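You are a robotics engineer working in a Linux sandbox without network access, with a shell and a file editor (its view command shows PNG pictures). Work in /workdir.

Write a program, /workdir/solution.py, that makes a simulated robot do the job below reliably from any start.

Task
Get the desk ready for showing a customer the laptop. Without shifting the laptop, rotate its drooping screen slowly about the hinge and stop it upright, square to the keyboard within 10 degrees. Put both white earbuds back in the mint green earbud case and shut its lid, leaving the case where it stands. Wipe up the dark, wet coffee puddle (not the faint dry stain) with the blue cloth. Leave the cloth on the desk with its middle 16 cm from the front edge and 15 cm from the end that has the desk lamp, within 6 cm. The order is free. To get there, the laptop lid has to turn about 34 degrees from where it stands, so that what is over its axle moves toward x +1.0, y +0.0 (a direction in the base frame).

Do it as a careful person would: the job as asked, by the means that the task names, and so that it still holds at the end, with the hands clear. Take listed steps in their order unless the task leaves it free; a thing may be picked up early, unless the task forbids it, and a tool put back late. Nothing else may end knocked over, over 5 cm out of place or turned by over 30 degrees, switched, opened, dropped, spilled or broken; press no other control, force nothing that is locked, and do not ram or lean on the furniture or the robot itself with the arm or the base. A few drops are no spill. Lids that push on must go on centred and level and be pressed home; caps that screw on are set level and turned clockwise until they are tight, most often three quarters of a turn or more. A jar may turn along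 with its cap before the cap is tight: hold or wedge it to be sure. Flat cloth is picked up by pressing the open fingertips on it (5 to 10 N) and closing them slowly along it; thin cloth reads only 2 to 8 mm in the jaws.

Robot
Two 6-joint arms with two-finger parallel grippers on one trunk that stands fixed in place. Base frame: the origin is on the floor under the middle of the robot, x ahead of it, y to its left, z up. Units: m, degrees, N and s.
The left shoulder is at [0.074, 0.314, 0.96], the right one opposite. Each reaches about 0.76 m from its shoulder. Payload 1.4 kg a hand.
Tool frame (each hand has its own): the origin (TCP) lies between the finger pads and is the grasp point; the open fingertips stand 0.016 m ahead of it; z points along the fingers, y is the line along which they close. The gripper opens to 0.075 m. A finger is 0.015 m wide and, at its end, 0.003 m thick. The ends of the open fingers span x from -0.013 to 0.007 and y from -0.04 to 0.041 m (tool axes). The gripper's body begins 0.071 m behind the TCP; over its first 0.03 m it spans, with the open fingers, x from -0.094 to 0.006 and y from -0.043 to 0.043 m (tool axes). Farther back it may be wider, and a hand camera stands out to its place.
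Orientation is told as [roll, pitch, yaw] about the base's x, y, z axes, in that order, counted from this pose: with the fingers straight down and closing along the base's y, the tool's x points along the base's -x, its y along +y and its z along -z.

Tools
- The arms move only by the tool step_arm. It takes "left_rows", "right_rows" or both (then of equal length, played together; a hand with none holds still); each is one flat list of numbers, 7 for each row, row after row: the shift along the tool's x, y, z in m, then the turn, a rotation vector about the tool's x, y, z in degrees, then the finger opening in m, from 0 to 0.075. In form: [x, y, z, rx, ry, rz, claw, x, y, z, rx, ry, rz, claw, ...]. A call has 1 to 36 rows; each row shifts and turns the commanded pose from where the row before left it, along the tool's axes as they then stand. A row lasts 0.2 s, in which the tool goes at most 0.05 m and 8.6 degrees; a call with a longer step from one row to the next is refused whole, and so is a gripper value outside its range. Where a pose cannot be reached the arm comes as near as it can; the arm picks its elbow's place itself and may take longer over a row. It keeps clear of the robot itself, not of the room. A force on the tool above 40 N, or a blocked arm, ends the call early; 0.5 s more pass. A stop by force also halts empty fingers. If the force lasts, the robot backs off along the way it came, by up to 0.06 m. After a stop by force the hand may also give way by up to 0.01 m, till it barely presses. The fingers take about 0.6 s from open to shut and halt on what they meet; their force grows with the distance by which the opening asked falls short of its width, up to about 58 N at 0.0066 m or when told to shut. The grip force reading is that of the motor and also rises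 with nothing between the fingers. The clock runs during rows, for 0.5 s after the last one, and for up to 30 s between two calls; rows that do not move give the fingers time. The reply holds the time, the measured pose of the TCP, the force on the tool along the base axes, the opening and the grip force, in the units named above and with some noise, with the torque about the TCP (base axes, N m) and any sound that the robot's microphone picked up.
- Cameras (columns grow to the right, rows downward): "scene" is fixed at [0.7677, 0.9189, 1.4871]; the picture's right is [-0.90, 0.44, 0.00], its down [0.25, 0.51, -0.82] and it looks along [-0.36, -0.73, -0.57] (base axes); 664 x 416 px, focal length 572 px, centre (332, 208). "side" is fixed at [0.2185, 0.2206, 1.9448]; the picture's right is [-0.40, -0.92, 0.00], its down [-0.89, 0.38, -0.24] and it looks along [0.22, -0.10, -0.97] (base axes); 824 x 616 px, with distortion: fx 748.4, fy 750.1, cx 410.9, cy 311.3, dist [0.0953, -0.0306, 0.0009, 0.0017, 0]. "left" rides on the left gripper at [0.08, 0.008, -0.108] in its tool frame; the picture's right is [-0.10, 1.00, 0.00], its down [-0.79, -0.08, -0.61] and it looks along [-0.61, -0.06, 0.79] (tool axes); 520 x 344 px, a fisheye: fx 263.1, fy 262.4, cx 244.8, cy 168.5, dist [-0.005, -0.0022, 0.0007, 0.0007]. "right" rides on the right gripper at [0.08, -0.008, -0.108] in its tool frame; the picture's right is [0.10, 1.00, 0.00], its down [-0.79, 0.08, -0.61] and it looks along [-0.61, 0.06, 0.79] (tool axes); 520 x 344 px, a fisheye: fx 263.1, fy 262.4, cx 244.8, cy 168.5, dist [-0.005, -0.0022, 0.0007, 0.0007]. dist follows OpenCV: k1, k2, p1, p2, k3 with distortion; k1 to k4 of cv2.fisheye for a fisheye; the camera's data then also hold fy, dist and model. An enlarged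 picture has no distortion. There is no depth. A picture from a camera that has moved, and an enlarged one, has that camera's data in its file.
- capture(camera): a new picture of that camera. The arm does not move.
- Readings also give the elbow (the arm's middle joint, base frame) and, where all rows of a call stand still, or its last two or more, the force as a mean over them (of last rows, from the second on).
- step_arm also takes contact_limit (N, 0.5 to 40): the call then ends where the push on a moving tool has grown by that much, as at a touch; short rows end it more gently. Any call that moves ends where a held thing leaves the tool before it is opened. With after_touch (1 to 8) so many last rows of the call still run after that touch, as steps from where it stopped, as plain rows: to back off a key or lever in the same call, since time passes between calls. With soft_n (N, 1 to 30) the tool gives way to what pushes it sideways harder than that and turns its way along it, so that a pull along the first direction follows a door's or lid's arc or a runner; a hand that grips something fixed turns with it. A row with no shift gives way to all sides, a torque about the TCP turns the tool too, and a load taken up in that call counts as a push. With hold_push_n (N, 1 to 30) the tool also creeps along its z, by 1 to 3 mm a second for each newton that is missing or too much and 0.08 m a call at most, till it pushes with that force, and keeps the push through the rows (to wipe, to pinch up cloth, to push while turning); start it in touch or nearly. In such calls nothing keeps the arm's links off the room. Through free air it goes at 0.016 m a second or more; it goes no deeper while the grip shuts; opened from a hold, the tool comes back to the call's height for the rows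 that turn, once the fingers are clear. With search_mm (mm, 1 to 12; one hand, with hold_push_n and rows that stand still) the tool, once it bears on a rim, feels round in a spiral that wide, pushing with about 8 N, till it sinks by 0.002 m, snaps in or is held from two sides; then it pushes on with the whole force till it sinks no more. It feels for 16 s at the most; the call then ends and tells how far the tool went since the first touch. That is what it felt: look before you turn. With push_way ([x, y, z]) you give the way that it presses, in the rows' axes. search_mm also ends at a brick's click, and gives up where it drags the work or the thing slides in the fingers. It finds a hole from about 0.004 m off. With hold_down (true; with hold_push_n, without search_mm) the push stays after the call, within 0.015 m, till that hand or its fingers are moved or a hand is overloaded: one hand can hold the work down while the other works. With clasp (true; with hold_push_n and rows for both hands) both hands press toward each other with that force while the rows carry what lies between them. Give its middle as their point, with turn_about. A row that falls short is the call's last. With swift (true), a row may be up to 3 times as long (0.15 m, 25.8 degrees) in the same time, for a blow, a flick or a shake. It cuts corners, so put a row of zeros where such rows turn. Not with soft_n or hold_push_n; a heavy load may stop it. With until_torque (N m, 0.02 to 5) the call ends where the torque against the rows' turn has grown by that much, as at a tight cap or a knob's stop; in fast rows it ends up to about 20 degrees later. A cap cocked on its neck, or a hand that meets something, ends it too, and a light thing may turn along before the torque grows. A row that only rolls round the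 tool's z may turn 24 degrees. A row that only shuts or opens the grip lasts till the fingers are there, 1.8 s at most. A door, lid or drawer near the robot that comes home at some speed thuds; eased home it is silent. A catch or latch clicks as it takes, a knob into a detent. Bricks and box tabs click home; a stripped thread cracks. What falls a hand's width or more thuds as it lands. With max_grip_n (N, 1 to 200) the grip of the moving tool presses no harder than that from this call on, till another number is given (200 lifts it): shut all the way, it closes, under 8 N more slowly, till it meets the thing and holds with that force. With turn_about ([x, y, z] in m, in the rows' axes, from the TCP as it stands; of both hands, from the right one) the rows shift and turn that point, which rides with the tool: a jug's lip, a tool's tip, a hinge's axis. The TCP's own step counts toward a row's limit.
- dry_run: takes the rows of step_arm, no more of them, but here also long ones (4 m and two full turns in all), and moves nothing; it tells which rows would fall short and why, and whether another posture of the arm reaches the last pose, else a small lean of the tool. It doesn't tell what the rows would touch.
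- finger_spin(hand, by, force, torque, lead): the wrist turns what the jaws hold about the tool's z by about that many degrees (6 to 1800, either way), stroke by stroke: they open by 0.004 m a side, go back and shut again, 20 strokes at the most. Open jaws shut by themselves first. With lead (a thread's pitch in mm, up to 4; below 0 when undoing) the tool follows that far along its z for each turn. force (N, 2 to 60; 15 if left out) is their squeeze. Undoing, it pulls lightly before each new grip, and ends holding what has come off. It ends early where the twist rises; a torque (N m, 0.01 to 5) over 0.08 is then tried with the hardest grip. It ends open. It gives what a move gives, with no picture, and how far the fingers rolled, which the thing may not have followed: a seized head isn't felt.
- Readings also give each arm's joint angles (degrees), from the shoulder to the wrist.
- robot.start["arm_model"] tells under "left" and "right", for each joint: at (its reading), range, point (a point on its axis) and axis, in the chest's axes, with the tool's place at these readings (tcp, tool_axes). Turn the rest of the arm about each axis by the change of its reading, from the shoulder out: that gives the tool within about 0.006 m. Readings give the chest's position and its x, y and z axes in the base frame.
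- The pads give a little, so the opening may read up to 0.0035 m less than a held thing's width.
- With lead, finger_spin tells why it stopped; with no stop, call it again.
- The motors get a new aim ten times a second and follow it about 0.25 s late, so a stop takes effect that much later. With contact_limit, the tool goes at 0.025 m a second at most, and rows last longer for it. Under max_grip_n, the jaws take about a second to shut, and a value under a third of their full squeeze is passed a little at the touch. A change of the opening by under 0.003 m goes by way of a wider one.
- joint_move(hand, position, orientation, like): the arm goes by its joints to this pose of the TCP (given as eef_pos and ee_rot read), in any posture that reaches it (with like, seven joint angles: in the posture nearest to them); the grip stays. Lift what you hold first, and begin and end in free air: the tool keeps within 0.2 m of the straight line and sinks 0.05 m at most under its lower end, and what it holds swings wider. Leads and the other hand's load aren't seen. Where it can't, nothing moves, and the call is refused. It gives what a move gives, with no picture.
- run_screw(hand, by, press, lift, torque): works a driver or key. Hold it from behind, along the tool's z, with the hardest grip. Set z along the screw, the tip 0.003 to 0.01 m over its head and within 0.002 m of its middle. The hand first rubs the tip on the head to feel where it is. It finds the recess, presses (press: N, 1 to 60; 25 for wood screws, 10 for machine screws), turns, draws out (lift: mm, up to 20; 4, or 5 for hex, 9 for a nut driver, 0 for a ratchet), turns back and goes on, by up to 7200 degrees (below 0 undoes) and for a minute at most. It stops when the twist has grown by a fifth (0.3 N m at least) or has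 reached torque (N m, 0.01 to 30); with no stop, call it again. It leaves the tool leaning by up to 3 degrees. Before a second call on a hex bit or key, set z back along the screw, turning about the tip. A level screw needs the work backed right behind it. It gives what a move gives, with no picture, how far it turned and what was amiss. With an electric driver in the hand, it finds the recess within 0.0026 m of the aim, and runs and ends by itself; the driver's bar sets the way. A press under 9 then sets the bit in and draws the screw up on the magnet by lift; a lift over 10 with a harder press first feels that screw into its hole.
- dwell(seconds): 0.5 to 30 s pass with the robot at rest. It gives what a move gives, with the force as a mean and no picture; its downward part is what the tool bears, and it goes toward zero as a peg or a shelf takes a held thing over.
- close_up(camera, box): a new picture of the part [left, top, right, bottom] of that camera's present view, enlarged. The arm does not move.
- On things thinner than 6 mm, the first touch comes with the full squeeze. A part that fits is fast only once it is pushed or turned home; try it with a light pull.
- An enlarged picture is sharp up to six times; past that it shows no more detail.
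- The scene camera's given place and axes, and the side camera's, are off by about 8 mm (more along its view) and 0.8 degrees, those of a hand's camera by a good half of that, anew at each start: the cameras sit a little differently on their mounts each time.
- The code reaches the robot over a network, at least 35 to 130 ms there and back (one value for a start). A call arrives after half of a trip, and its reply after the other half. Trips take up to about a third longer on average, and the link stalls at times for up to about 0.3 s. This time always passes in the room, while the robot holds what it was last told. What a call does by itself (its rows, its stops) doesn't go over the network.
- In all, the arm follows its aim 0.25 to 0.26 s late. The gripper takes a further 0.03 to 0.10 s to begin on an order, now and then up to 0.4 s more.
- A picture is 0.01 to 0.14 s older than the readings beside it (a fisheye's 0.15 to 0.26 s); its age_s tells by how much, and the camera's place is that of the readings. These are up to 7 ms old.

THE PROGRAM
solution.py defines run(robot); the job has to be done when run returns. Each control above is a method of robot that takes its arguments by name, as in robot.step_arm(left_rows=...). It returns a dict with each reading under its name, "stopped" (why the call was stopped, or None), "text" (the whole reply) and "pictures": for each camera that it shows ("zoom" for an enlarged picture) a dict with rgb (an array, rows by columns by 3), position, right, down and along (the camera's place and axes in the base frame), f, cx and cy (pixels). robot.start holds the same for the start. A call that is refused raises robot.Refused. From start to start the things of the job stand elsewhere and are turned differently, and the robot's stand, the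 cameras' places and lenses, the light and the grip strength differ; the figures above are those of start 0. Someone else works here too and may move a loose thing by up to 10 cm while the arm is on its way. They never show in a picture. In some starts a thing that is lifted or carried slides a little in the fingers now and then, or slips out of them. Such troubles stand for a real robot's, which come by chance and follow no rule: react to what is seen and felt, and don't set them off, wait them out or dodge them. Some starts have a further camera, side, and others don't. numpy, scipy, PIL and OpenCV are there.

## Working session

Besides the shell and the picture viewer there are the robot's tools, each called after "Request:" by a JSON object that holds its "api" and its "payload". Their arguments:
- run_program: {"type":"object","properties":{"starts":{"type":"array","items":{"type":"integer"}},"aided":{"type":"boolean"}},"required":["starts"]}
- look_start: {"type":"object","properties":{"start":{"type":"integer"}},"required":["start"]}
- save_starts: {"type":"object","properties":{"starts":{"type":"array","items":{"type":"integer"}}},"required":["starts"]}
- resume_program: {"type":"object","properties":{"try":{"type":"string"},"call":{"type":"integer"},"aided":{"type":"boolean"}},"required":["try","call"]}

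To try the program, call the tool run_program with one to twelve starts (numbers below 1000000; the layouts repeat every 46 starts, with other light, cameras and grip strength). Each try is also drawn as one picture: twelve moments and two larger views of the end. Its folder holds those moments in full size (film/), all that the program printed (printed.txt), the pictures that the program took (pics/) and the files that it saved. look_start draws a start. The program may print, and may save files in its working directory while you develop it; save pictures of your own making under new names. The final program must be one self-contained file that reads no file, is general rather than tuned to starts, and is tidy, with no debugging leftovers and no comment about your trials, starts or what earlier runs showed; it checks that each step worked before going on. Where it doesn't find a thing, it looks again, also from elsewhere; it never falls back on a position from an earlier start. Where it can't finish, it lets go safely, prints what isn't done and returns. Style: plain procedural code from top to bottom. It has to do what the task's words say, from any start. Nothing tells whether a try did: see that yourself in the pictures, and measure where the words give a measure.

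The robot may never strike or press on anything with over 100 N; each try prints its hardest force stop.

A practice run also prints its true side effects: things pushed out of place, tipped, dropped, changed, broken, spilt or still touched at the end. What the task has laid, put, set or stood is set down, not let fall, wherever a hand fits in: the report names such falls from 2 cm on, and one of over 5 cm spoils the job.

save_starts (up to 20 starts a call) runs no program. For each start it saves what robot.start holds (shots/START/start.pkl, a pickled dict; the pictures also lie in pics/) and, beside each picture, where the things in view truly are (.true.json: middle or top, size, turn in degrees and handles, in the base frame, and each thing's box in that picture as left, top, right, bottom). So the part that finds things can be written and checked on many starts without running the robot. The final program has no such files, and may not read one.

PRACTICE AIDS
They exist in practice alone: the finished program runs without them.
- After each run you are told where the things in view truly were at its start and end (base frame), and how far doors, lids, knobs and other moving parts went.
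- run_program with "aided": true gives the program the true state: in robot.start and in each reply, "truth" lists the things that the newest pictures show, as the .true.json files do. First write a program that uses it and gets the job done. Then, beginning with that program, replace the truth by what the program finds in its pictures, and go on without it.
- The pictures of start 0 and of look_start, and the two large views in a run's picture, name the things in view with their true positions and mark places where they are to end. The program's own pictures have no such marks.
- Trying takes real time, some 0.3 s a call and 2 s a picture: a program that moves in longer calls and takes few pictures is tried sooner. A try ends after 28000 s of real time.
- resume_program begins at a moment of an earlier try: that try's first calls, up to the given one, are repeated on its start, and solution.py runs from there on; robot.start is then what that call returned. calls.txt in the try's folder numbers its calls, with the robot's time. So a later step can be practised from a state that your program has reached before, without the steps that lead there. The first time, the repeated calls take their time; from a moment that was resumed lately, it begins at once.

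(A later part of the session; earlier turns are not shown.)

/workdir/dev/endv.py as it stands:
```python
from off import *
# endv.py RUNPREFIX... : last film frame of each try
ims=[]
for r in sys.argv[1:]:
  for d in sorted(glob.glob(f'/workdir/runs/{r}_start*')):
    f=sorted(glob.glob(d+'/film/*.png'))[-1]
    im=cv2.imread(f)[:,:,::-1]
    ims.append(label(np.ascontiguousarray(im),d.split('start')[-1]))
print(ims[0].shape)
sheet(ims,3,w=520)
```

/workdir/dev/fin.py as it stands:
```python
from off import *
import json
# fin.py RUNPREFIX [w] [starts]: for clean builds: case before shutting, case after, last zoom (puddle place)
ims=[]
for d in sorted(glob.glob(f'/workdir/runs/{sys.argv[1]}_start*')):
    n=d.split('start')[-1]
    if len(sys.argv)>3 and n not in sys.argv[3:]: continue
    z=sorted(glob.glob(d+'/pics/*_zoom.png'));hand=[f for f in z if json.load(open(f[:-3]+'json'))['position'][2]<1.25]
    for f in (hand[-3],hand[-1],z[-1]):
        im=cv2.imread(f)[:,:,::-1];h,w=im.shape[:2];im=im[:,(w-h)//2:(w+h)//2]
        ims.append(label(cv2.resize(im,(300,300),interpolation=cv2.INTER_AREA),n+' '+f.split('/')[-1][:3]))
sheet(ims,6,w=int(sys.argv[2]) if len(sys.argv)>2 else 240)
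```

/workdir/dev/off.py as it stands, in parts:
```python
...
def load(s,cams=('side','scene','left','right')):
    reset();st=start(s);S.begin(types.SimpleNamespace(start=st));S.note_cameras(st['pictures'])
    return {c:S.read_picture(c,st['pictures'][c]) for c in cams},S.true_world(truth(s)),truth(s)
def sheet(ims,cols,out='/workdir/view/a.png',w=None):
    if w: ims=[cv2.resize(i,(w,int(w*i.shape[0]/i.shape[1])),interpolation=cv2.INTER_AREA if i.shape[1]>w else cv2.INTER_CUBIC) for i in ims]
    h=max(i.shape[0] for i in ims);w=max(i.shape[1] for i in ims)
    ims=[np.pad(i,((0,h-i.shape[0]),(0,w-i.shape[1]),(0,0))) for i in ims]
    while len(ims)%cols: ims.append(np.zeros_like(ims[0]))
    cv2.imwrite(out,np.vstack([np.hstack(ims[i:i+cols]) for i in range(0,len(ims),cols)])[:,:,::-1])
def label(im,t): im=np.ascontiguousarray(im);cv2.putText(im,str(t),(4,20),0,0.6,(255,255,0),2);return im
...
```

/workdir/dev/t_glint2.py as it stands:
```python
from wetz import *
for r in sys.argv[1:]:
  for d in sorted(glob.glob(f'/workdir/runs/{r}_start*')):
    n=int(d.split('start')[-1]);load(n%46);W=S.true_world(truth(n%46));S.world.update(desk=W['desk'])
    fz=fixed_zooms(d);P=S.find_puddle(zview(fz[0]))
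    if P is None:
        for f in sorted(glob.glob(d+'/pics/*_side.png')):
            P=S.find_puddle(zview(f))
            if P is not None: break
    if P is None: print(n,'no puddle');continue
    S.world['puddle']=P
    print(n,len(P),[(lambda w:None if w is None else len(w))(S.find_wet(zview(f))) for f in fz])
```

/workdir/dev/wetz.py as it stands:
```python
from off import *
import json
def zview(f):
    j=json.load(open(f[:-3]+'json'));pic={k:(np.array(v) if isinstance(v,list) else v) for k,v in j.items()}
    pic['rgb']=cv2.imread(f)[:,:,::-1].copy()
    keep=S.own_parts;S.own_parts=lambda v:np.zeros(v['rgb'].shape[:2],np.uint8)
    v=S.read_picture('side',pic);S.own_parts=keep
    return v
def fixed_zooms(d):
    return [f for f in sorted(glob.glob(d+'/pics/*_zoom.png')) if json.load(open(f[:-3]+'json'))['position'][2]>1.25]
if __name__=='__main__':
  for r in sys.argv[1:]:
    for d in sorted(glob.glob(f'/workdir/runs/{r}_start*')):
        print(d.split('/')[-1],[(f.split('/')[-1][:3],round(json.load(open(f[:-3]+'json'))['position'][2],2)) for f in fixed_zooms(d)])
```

```bash
cd /workdir; cp solution.py dev/final_039.py; rm -rf dev/src_039; cp -r src dev/src_039
for d in runs/039_*; do echo "== $d $(wc -c < $d/printed.txt) $(grep -v -E 'step_arm$|capture$|close_up$' $d/calls.txt | head -3)"; done; cd dev; python3 endv.py 039; cp ../view/a.png ../view/b.png; python3 fin.py 039 250; python3 t_glint2.py 039; python3 - <<'E'
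import numpy as np
R={23012:((.45,-.1),(.458,-.22),(.462,-.127),(.465,-.128)),23016:((.45,-.1),(.459,-.206),(.397,-.121),(.404,-.123)),23018:((.5,-.05),(.518,-.177),(.529,-.104),(.524,-.105)),23020:((.45,-.05),(.459,-.196),(.431,-.081),(.429,-.078)),23025:((.45,-.05),(.459,-.159),(.439,.088),(.44,.084)),23033:((.45,-.1),(.462,-.218),(.421,-.14),(.419,-.139)),23036:((.45,-.05),(.479,-.162),(.477,.01),(.475,.008)),23037:((.45,-.05),(.465,-.186),(.372,-.051),(.365,-.048)),23038:((.45,-.1),(.461,-.199),(.404,-.115),(.408,-.116)),23040:((.45,-.1),(.463,-.215),(.38,.024),(.387,.022)),23041:((.45,-.1),(.454,-.222),(.4,-.128),(.399,-.136)),23043:((.5,-.1),(.513,-.217),(.468,-.076),(.467,-.075))}
for n,(c,m,a,b) in R.items(): print(n,'cloth off %.1f cm'%(100*np.linalg.norm(np.array(c)+(.02,-.12)-m)),'case moved %.0f mm'%(1000*np.linalg.norm(np.subtract(a,b))))
E
```

```text
== runs/039_start23012 0 
== runs/039_start23016 0 
== runs/039_start23018 0 
== runs/039_start23020 0 
== runs/039_start23025 0 
== runs/039_start23033 0 
== runs/039_start23036 0 
== runs/039_start23037 0 
== runs/039_start23038 0 
== runs/039_start23040 0 
== runs/039_start23041 0 
== runs/039_start23043 0 
(400, 640, 3)
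23012 1323 [1625, 0, 0]
23016 1300 [1636, 0, 0]
23018 1290 [1661, 0, 0, 0]
23020 1323 [1646, 0, 0]
23025 1344 [1637, 0, 0]
23033 1295 [1619, 0, 0]
23036 1320 [1614, 0, 0]
23037 1296 [0, 0]
23038 1313 [1611, 0, 0]
23040 1314 [1628, 33, 0, 0]
23041 1331 [1632, 0, 0]
23043 1325 [1617, 0, 0]
23012 cloth off 1.2 cm case moved 3 mm
23016 cloth off 1.8 cm case moved 7 mm
23018 cloth off 0.7 cm case moved 5 mm
23020 cloth off 2.8 cm case moved 4 mm
23025 cloth off 1.6 cm case moved 4 mm
23033 cloth off 0.8 cm case moved 2 mm
23036 cloth off 1.2 cm case moved 3 mm
23037 cloth off 1.7 cm case moved 8 mm
23038 cloth off 2.3 cm case moved 4 mm
23040 cloth off 0.9 cm case moved 7 mm
23041 cloth off 1.6 cm case moved 8 mm
23043 cloth off 0.8 cm case moved 1 mm
```

View /workdir/view/a.png

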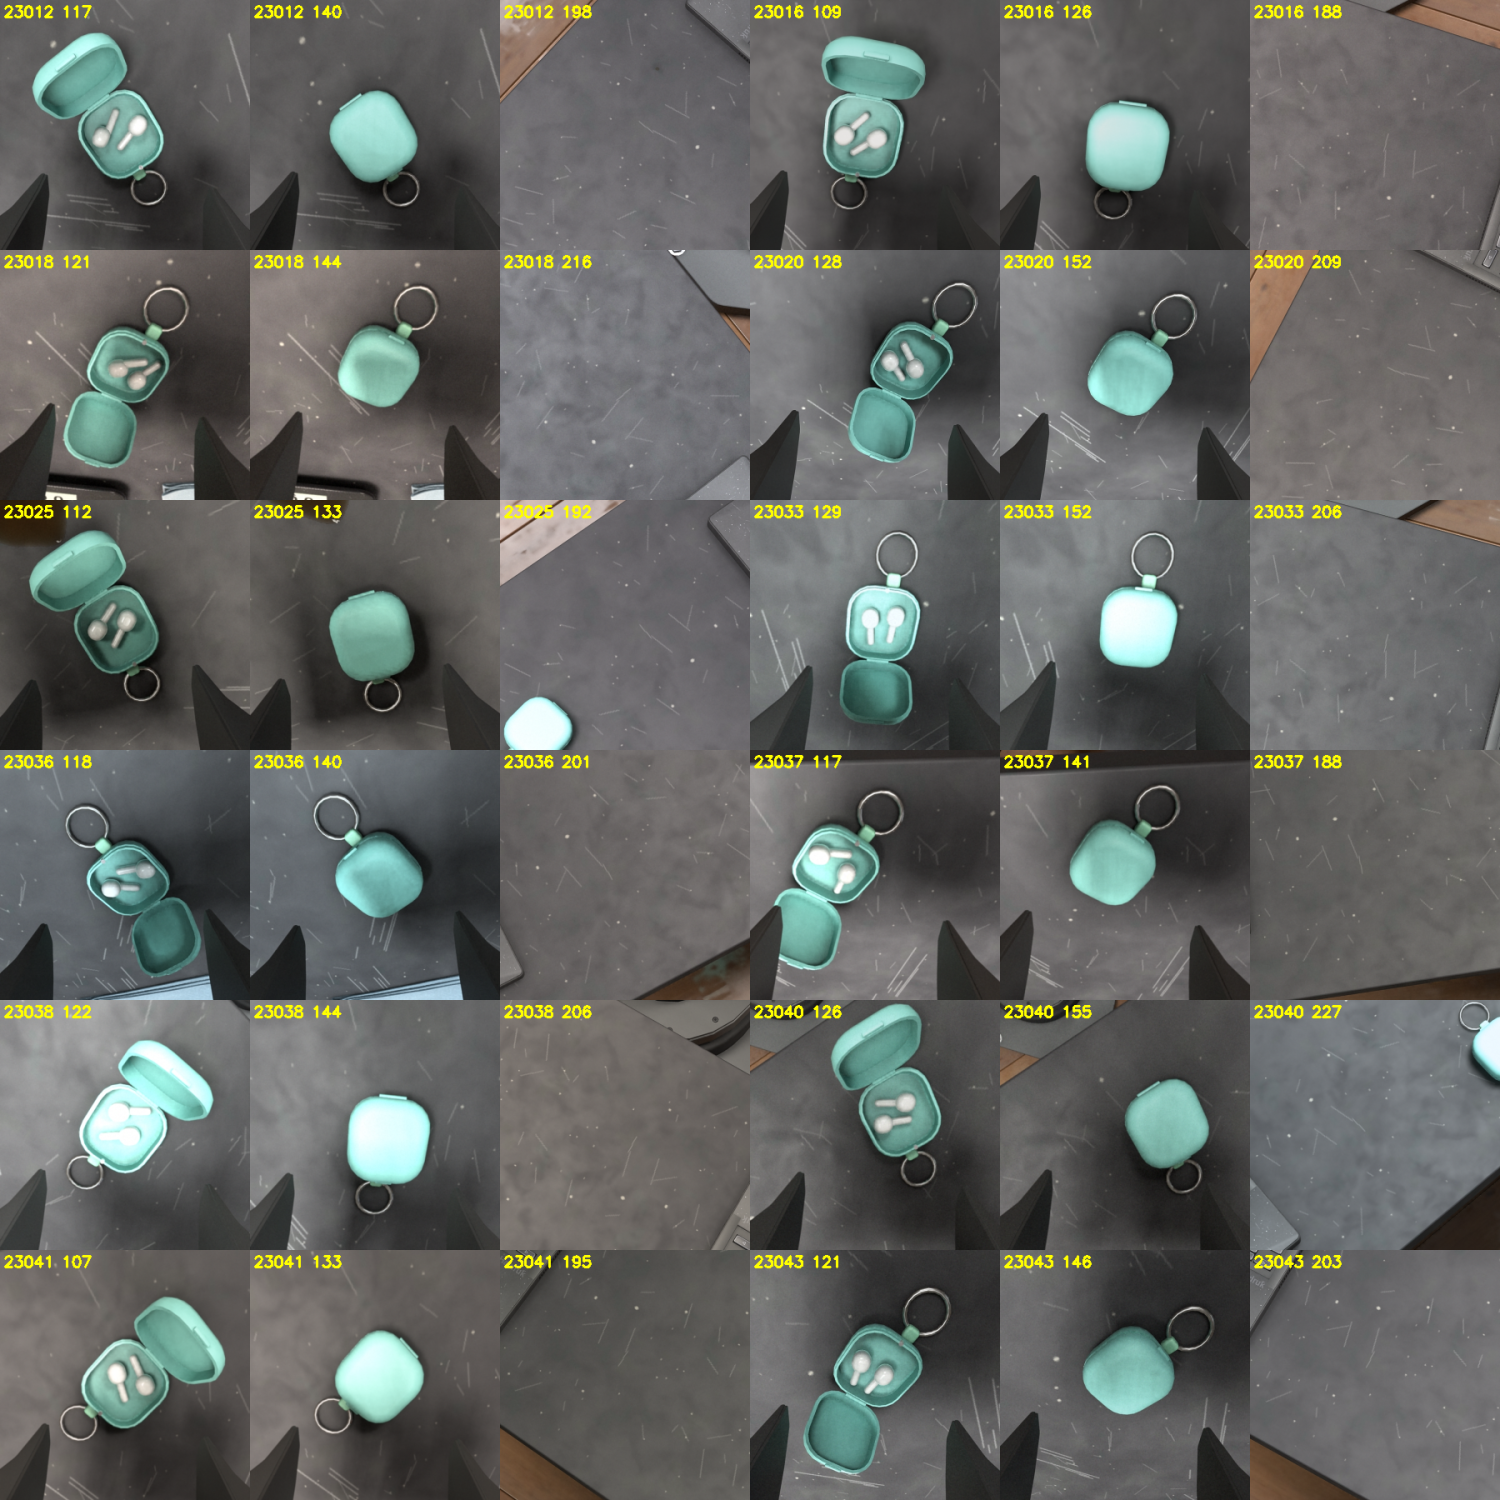

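View /workdir/view/b.png

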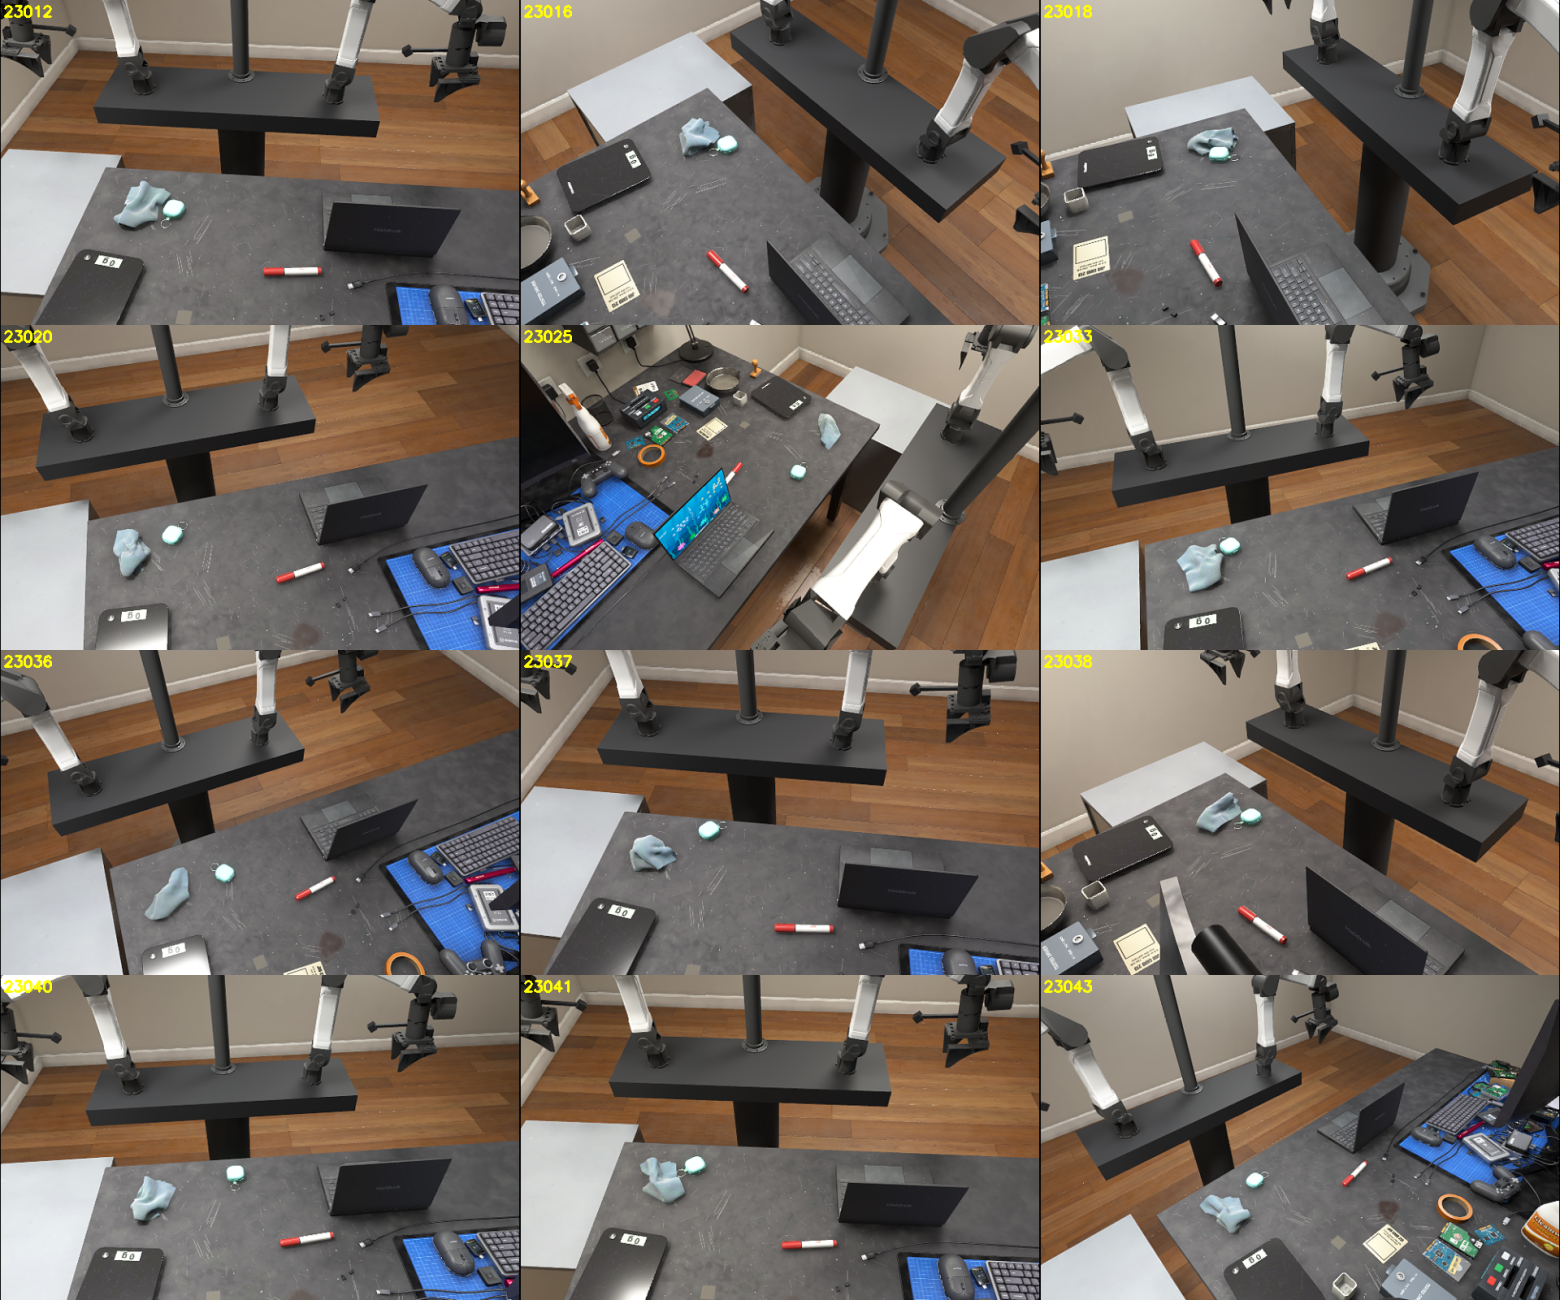

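```bash
cd /workdir/dev; python3 - <<'E'
from wetz import *
import os
for d in sorted(glob.glob('/workdir/runs/039_*')):
    fs=sorted(glob.glob(d+'/pics/*.png'))
    s=''
    for f in fs[4:]:
        k=os.path.basename(f)[4:-4]
        s+={'side':'S','scene':'C','left':'l','right':'r'}.get(k) or ('Z' if json.load(open(f[:-3]+'json'))['position'][2]>1.25 else 'z')
    print(d[-5:],s)
ims=[]
for n,lo in((23018,146),(23040,157)):
    d=f'/workdir/runs/039_start{n}/pics/'
    fs=[f for f in sorted(glob.glob(d+'*.png')) if int(os.path.basename(f)[:3])>=lo and not f.endswith('_scene.png')]
    fs=fs[-12:]
    ims+=[label(cv2.resize(cv2.imread(f)[:,:,::-1],(390,290),interpolation=cv2.INTER_AREA),f'{n} '+os.path.basename(f)[:-4]) for f in fs]
sheet(ims,4)
E
```

```text
23012 lrSCllSSSzSzzzzzzzSzzzzzzzzzSSrSSZrSZSSZ
23016 lrSCllSSSzSzzzzzzzSzzzzzzzzzSSrSSZrSZSSZ
23018 lrSCllSSSzSzzzzzzzSzzzzzzzzzzSSrSSZrSZSSZrSSZ
23020 lrSCllSSSzSzzzzzzzzSzzzzzzzzzzSSrSSZrSZSSZ
23025 lrSCllSSSzSzzzzzzzSzzzzzlzzzzSSlSSZlSZSSZ
23033 lrSCllSSSzSzzzzzzrzzSzzzzzlzzzzSSrSSZrSZSSZ
23036 lrSCllSSSzSzzzzzzzSzzzzzzzzzSSlSSZlSZSSZ
23037 lrSCllSSSzSzzzzzlzzSzzzzzzzzzSSlSZSSZ
23038 lrSCllSSSzSzzzzzzzSzzzzzzzzzzzSSrSSZrSZSSZ
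23040 lrSCllSSSzSzzzzzzzzzSzzzzzzzzzSSrSSZrSZSZSSZ
23041 lrSCllSSSzSzzzzzzzSzzzzzzzzzSSrSSZrSZSSZ
23043 lrSCllSSSzSzzzzzzzSzzzzzrzzzzSSrSSZrSZSSZ
```

View /workdir/view/a.png

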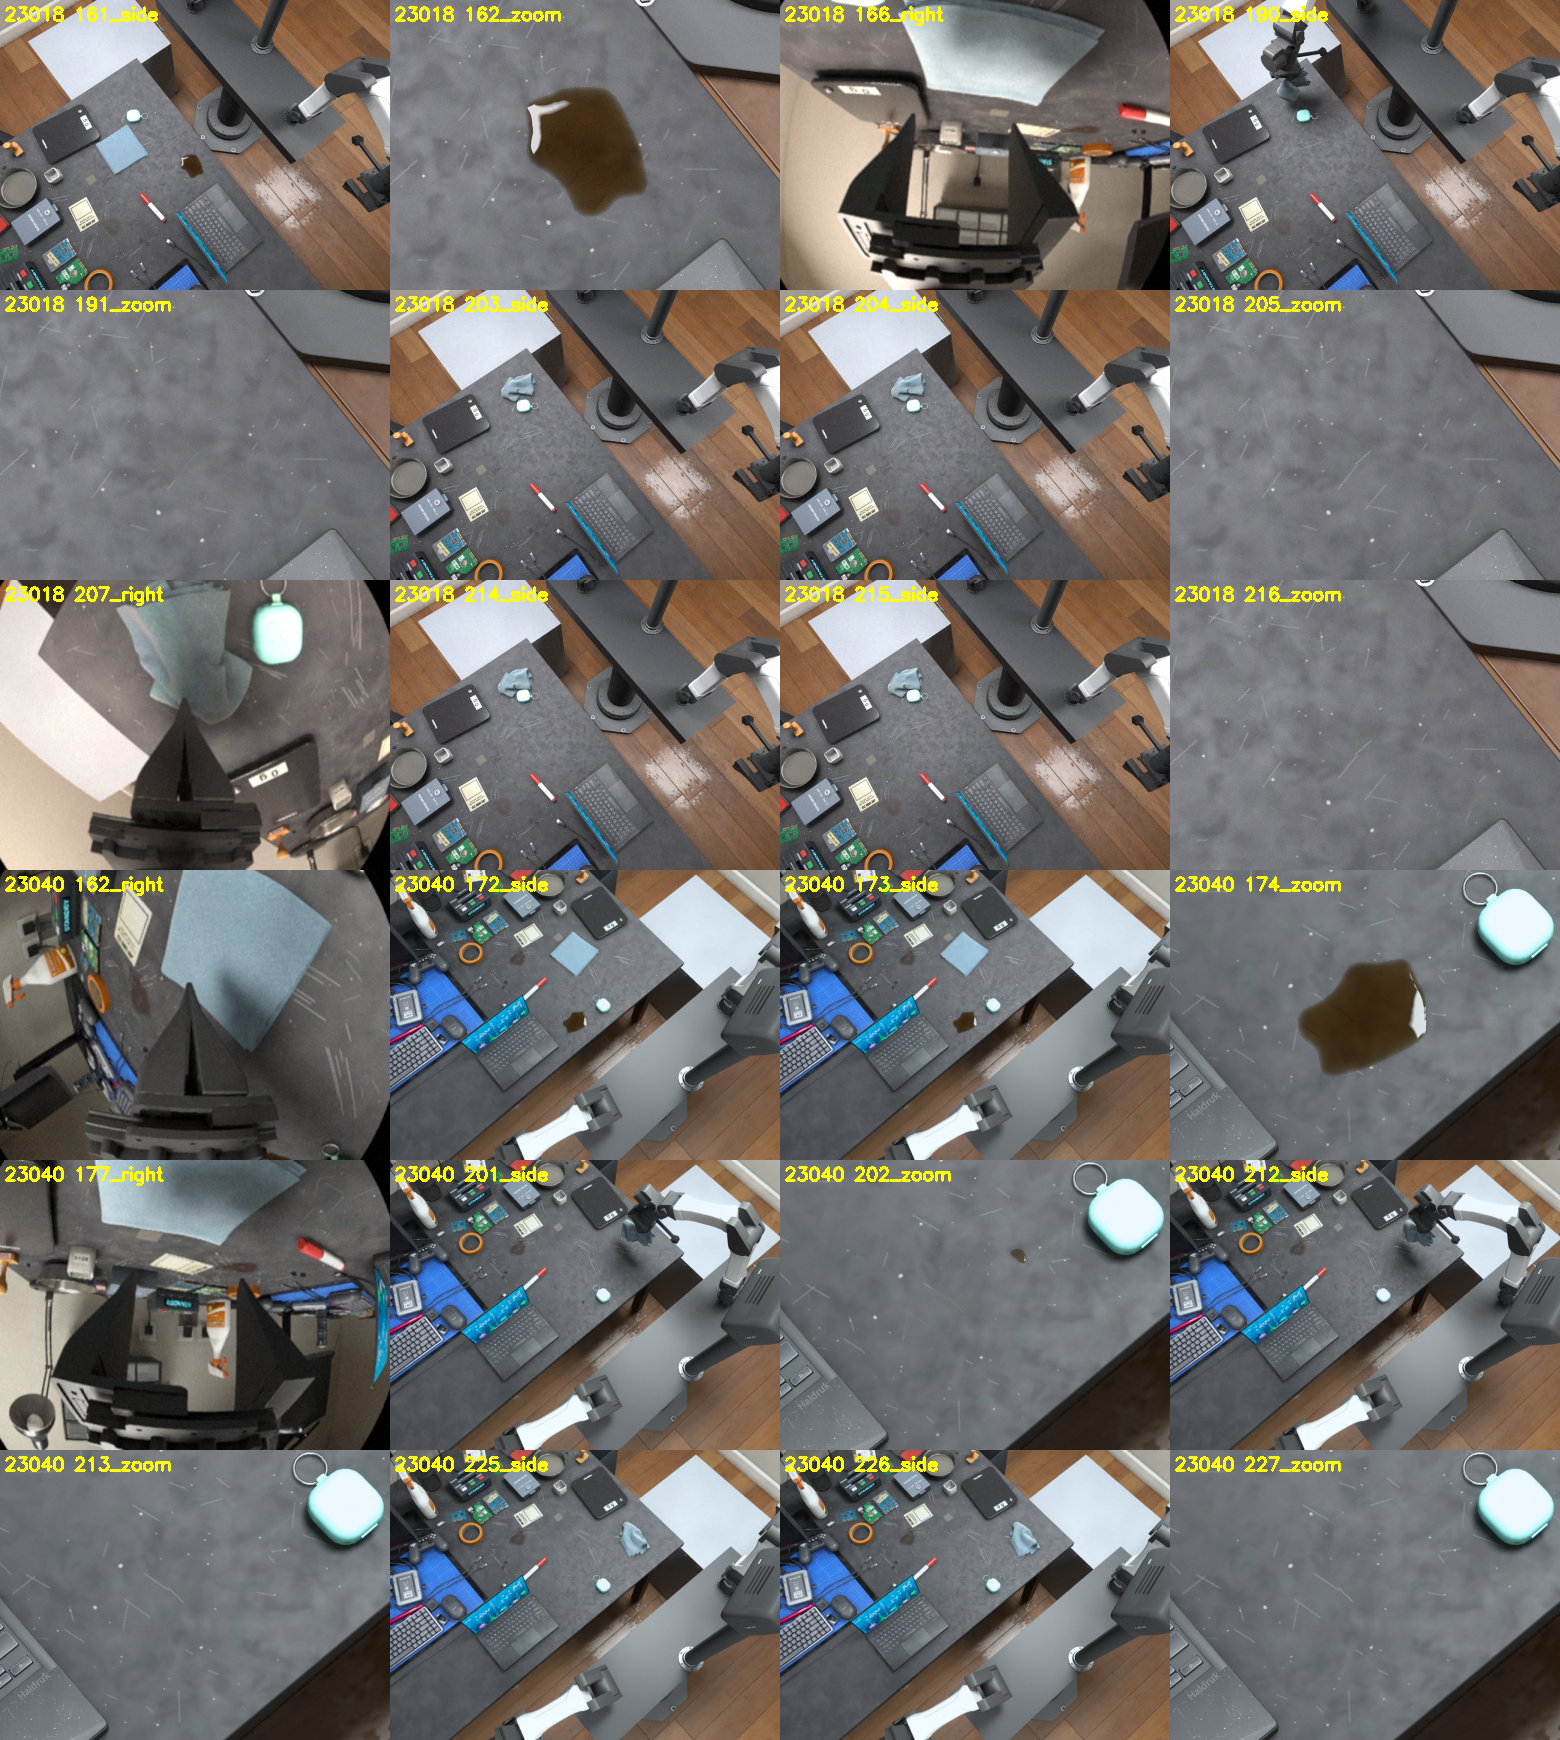

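```bash
cd /workdir; cmp solution.py dev/final_039.py && echo same; python3 -c "import ast;ast.parse(open('solution.py').read());print('parses')"; grep -n -E "open\(|pickle|truth|imwrite|imread|LOG|print\(" solution.py; grep -n "#" solution.py
```

```text
same
parses
1824:        print("Not done: %s (%s)." % (what, trouble))
16:now = {}             # the newest readings
17:aim = {}             # each hand's wanted pose
18:sent = {}            # the pose last sent to each hand's motors
19:pressing = {}        # the force that each hand was last told to exert
20:jaws = {}            # the opening asked of each gripper
21:holding = {}         # for a hand that holds something: the pose in which it took it
22:lenses = {}          # each camera's data
23:camera_in_hand = {}  # the given place and axes of each hand's camera, in tool axes
24:mount = {}           # how far each hand's camera truly sits from that place
25:world = {}           # the things found so far
36:# ---------------------------------------------------------------- geometry
88:# ---------------------------------------------------------------- the arms' kinematics and room to move
209:# ---------------------------------------------------------------- the shapes of the things
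242:# ---------------------------------------------------------------- moving
444:# ---------------------------------------------------------------- pictures
581:# ---------------------------------------------------------------- finding things
1039:# ---------------------------------------------------------------- getting ready, and looking round
1122:# ---------------------------------------------------------------- the laptop
1195:# ---------------------------------------------------------------- the earbuds and their case
1197:BEFORE_LID = np.array([-0.018, 0.0, 0.028])  # in the case's axes: where a first look is safe from the open lid
1512:# ---------------------------------------------------------------- the cloth and the puddle
1515:DROPLET = 20  # points of 4 mm2
1516:UNFOLDED = 0.062  # the spread about its middle from which the cloth counts as unfolded
1810:# ---------------------------------------------------------------- the job
```

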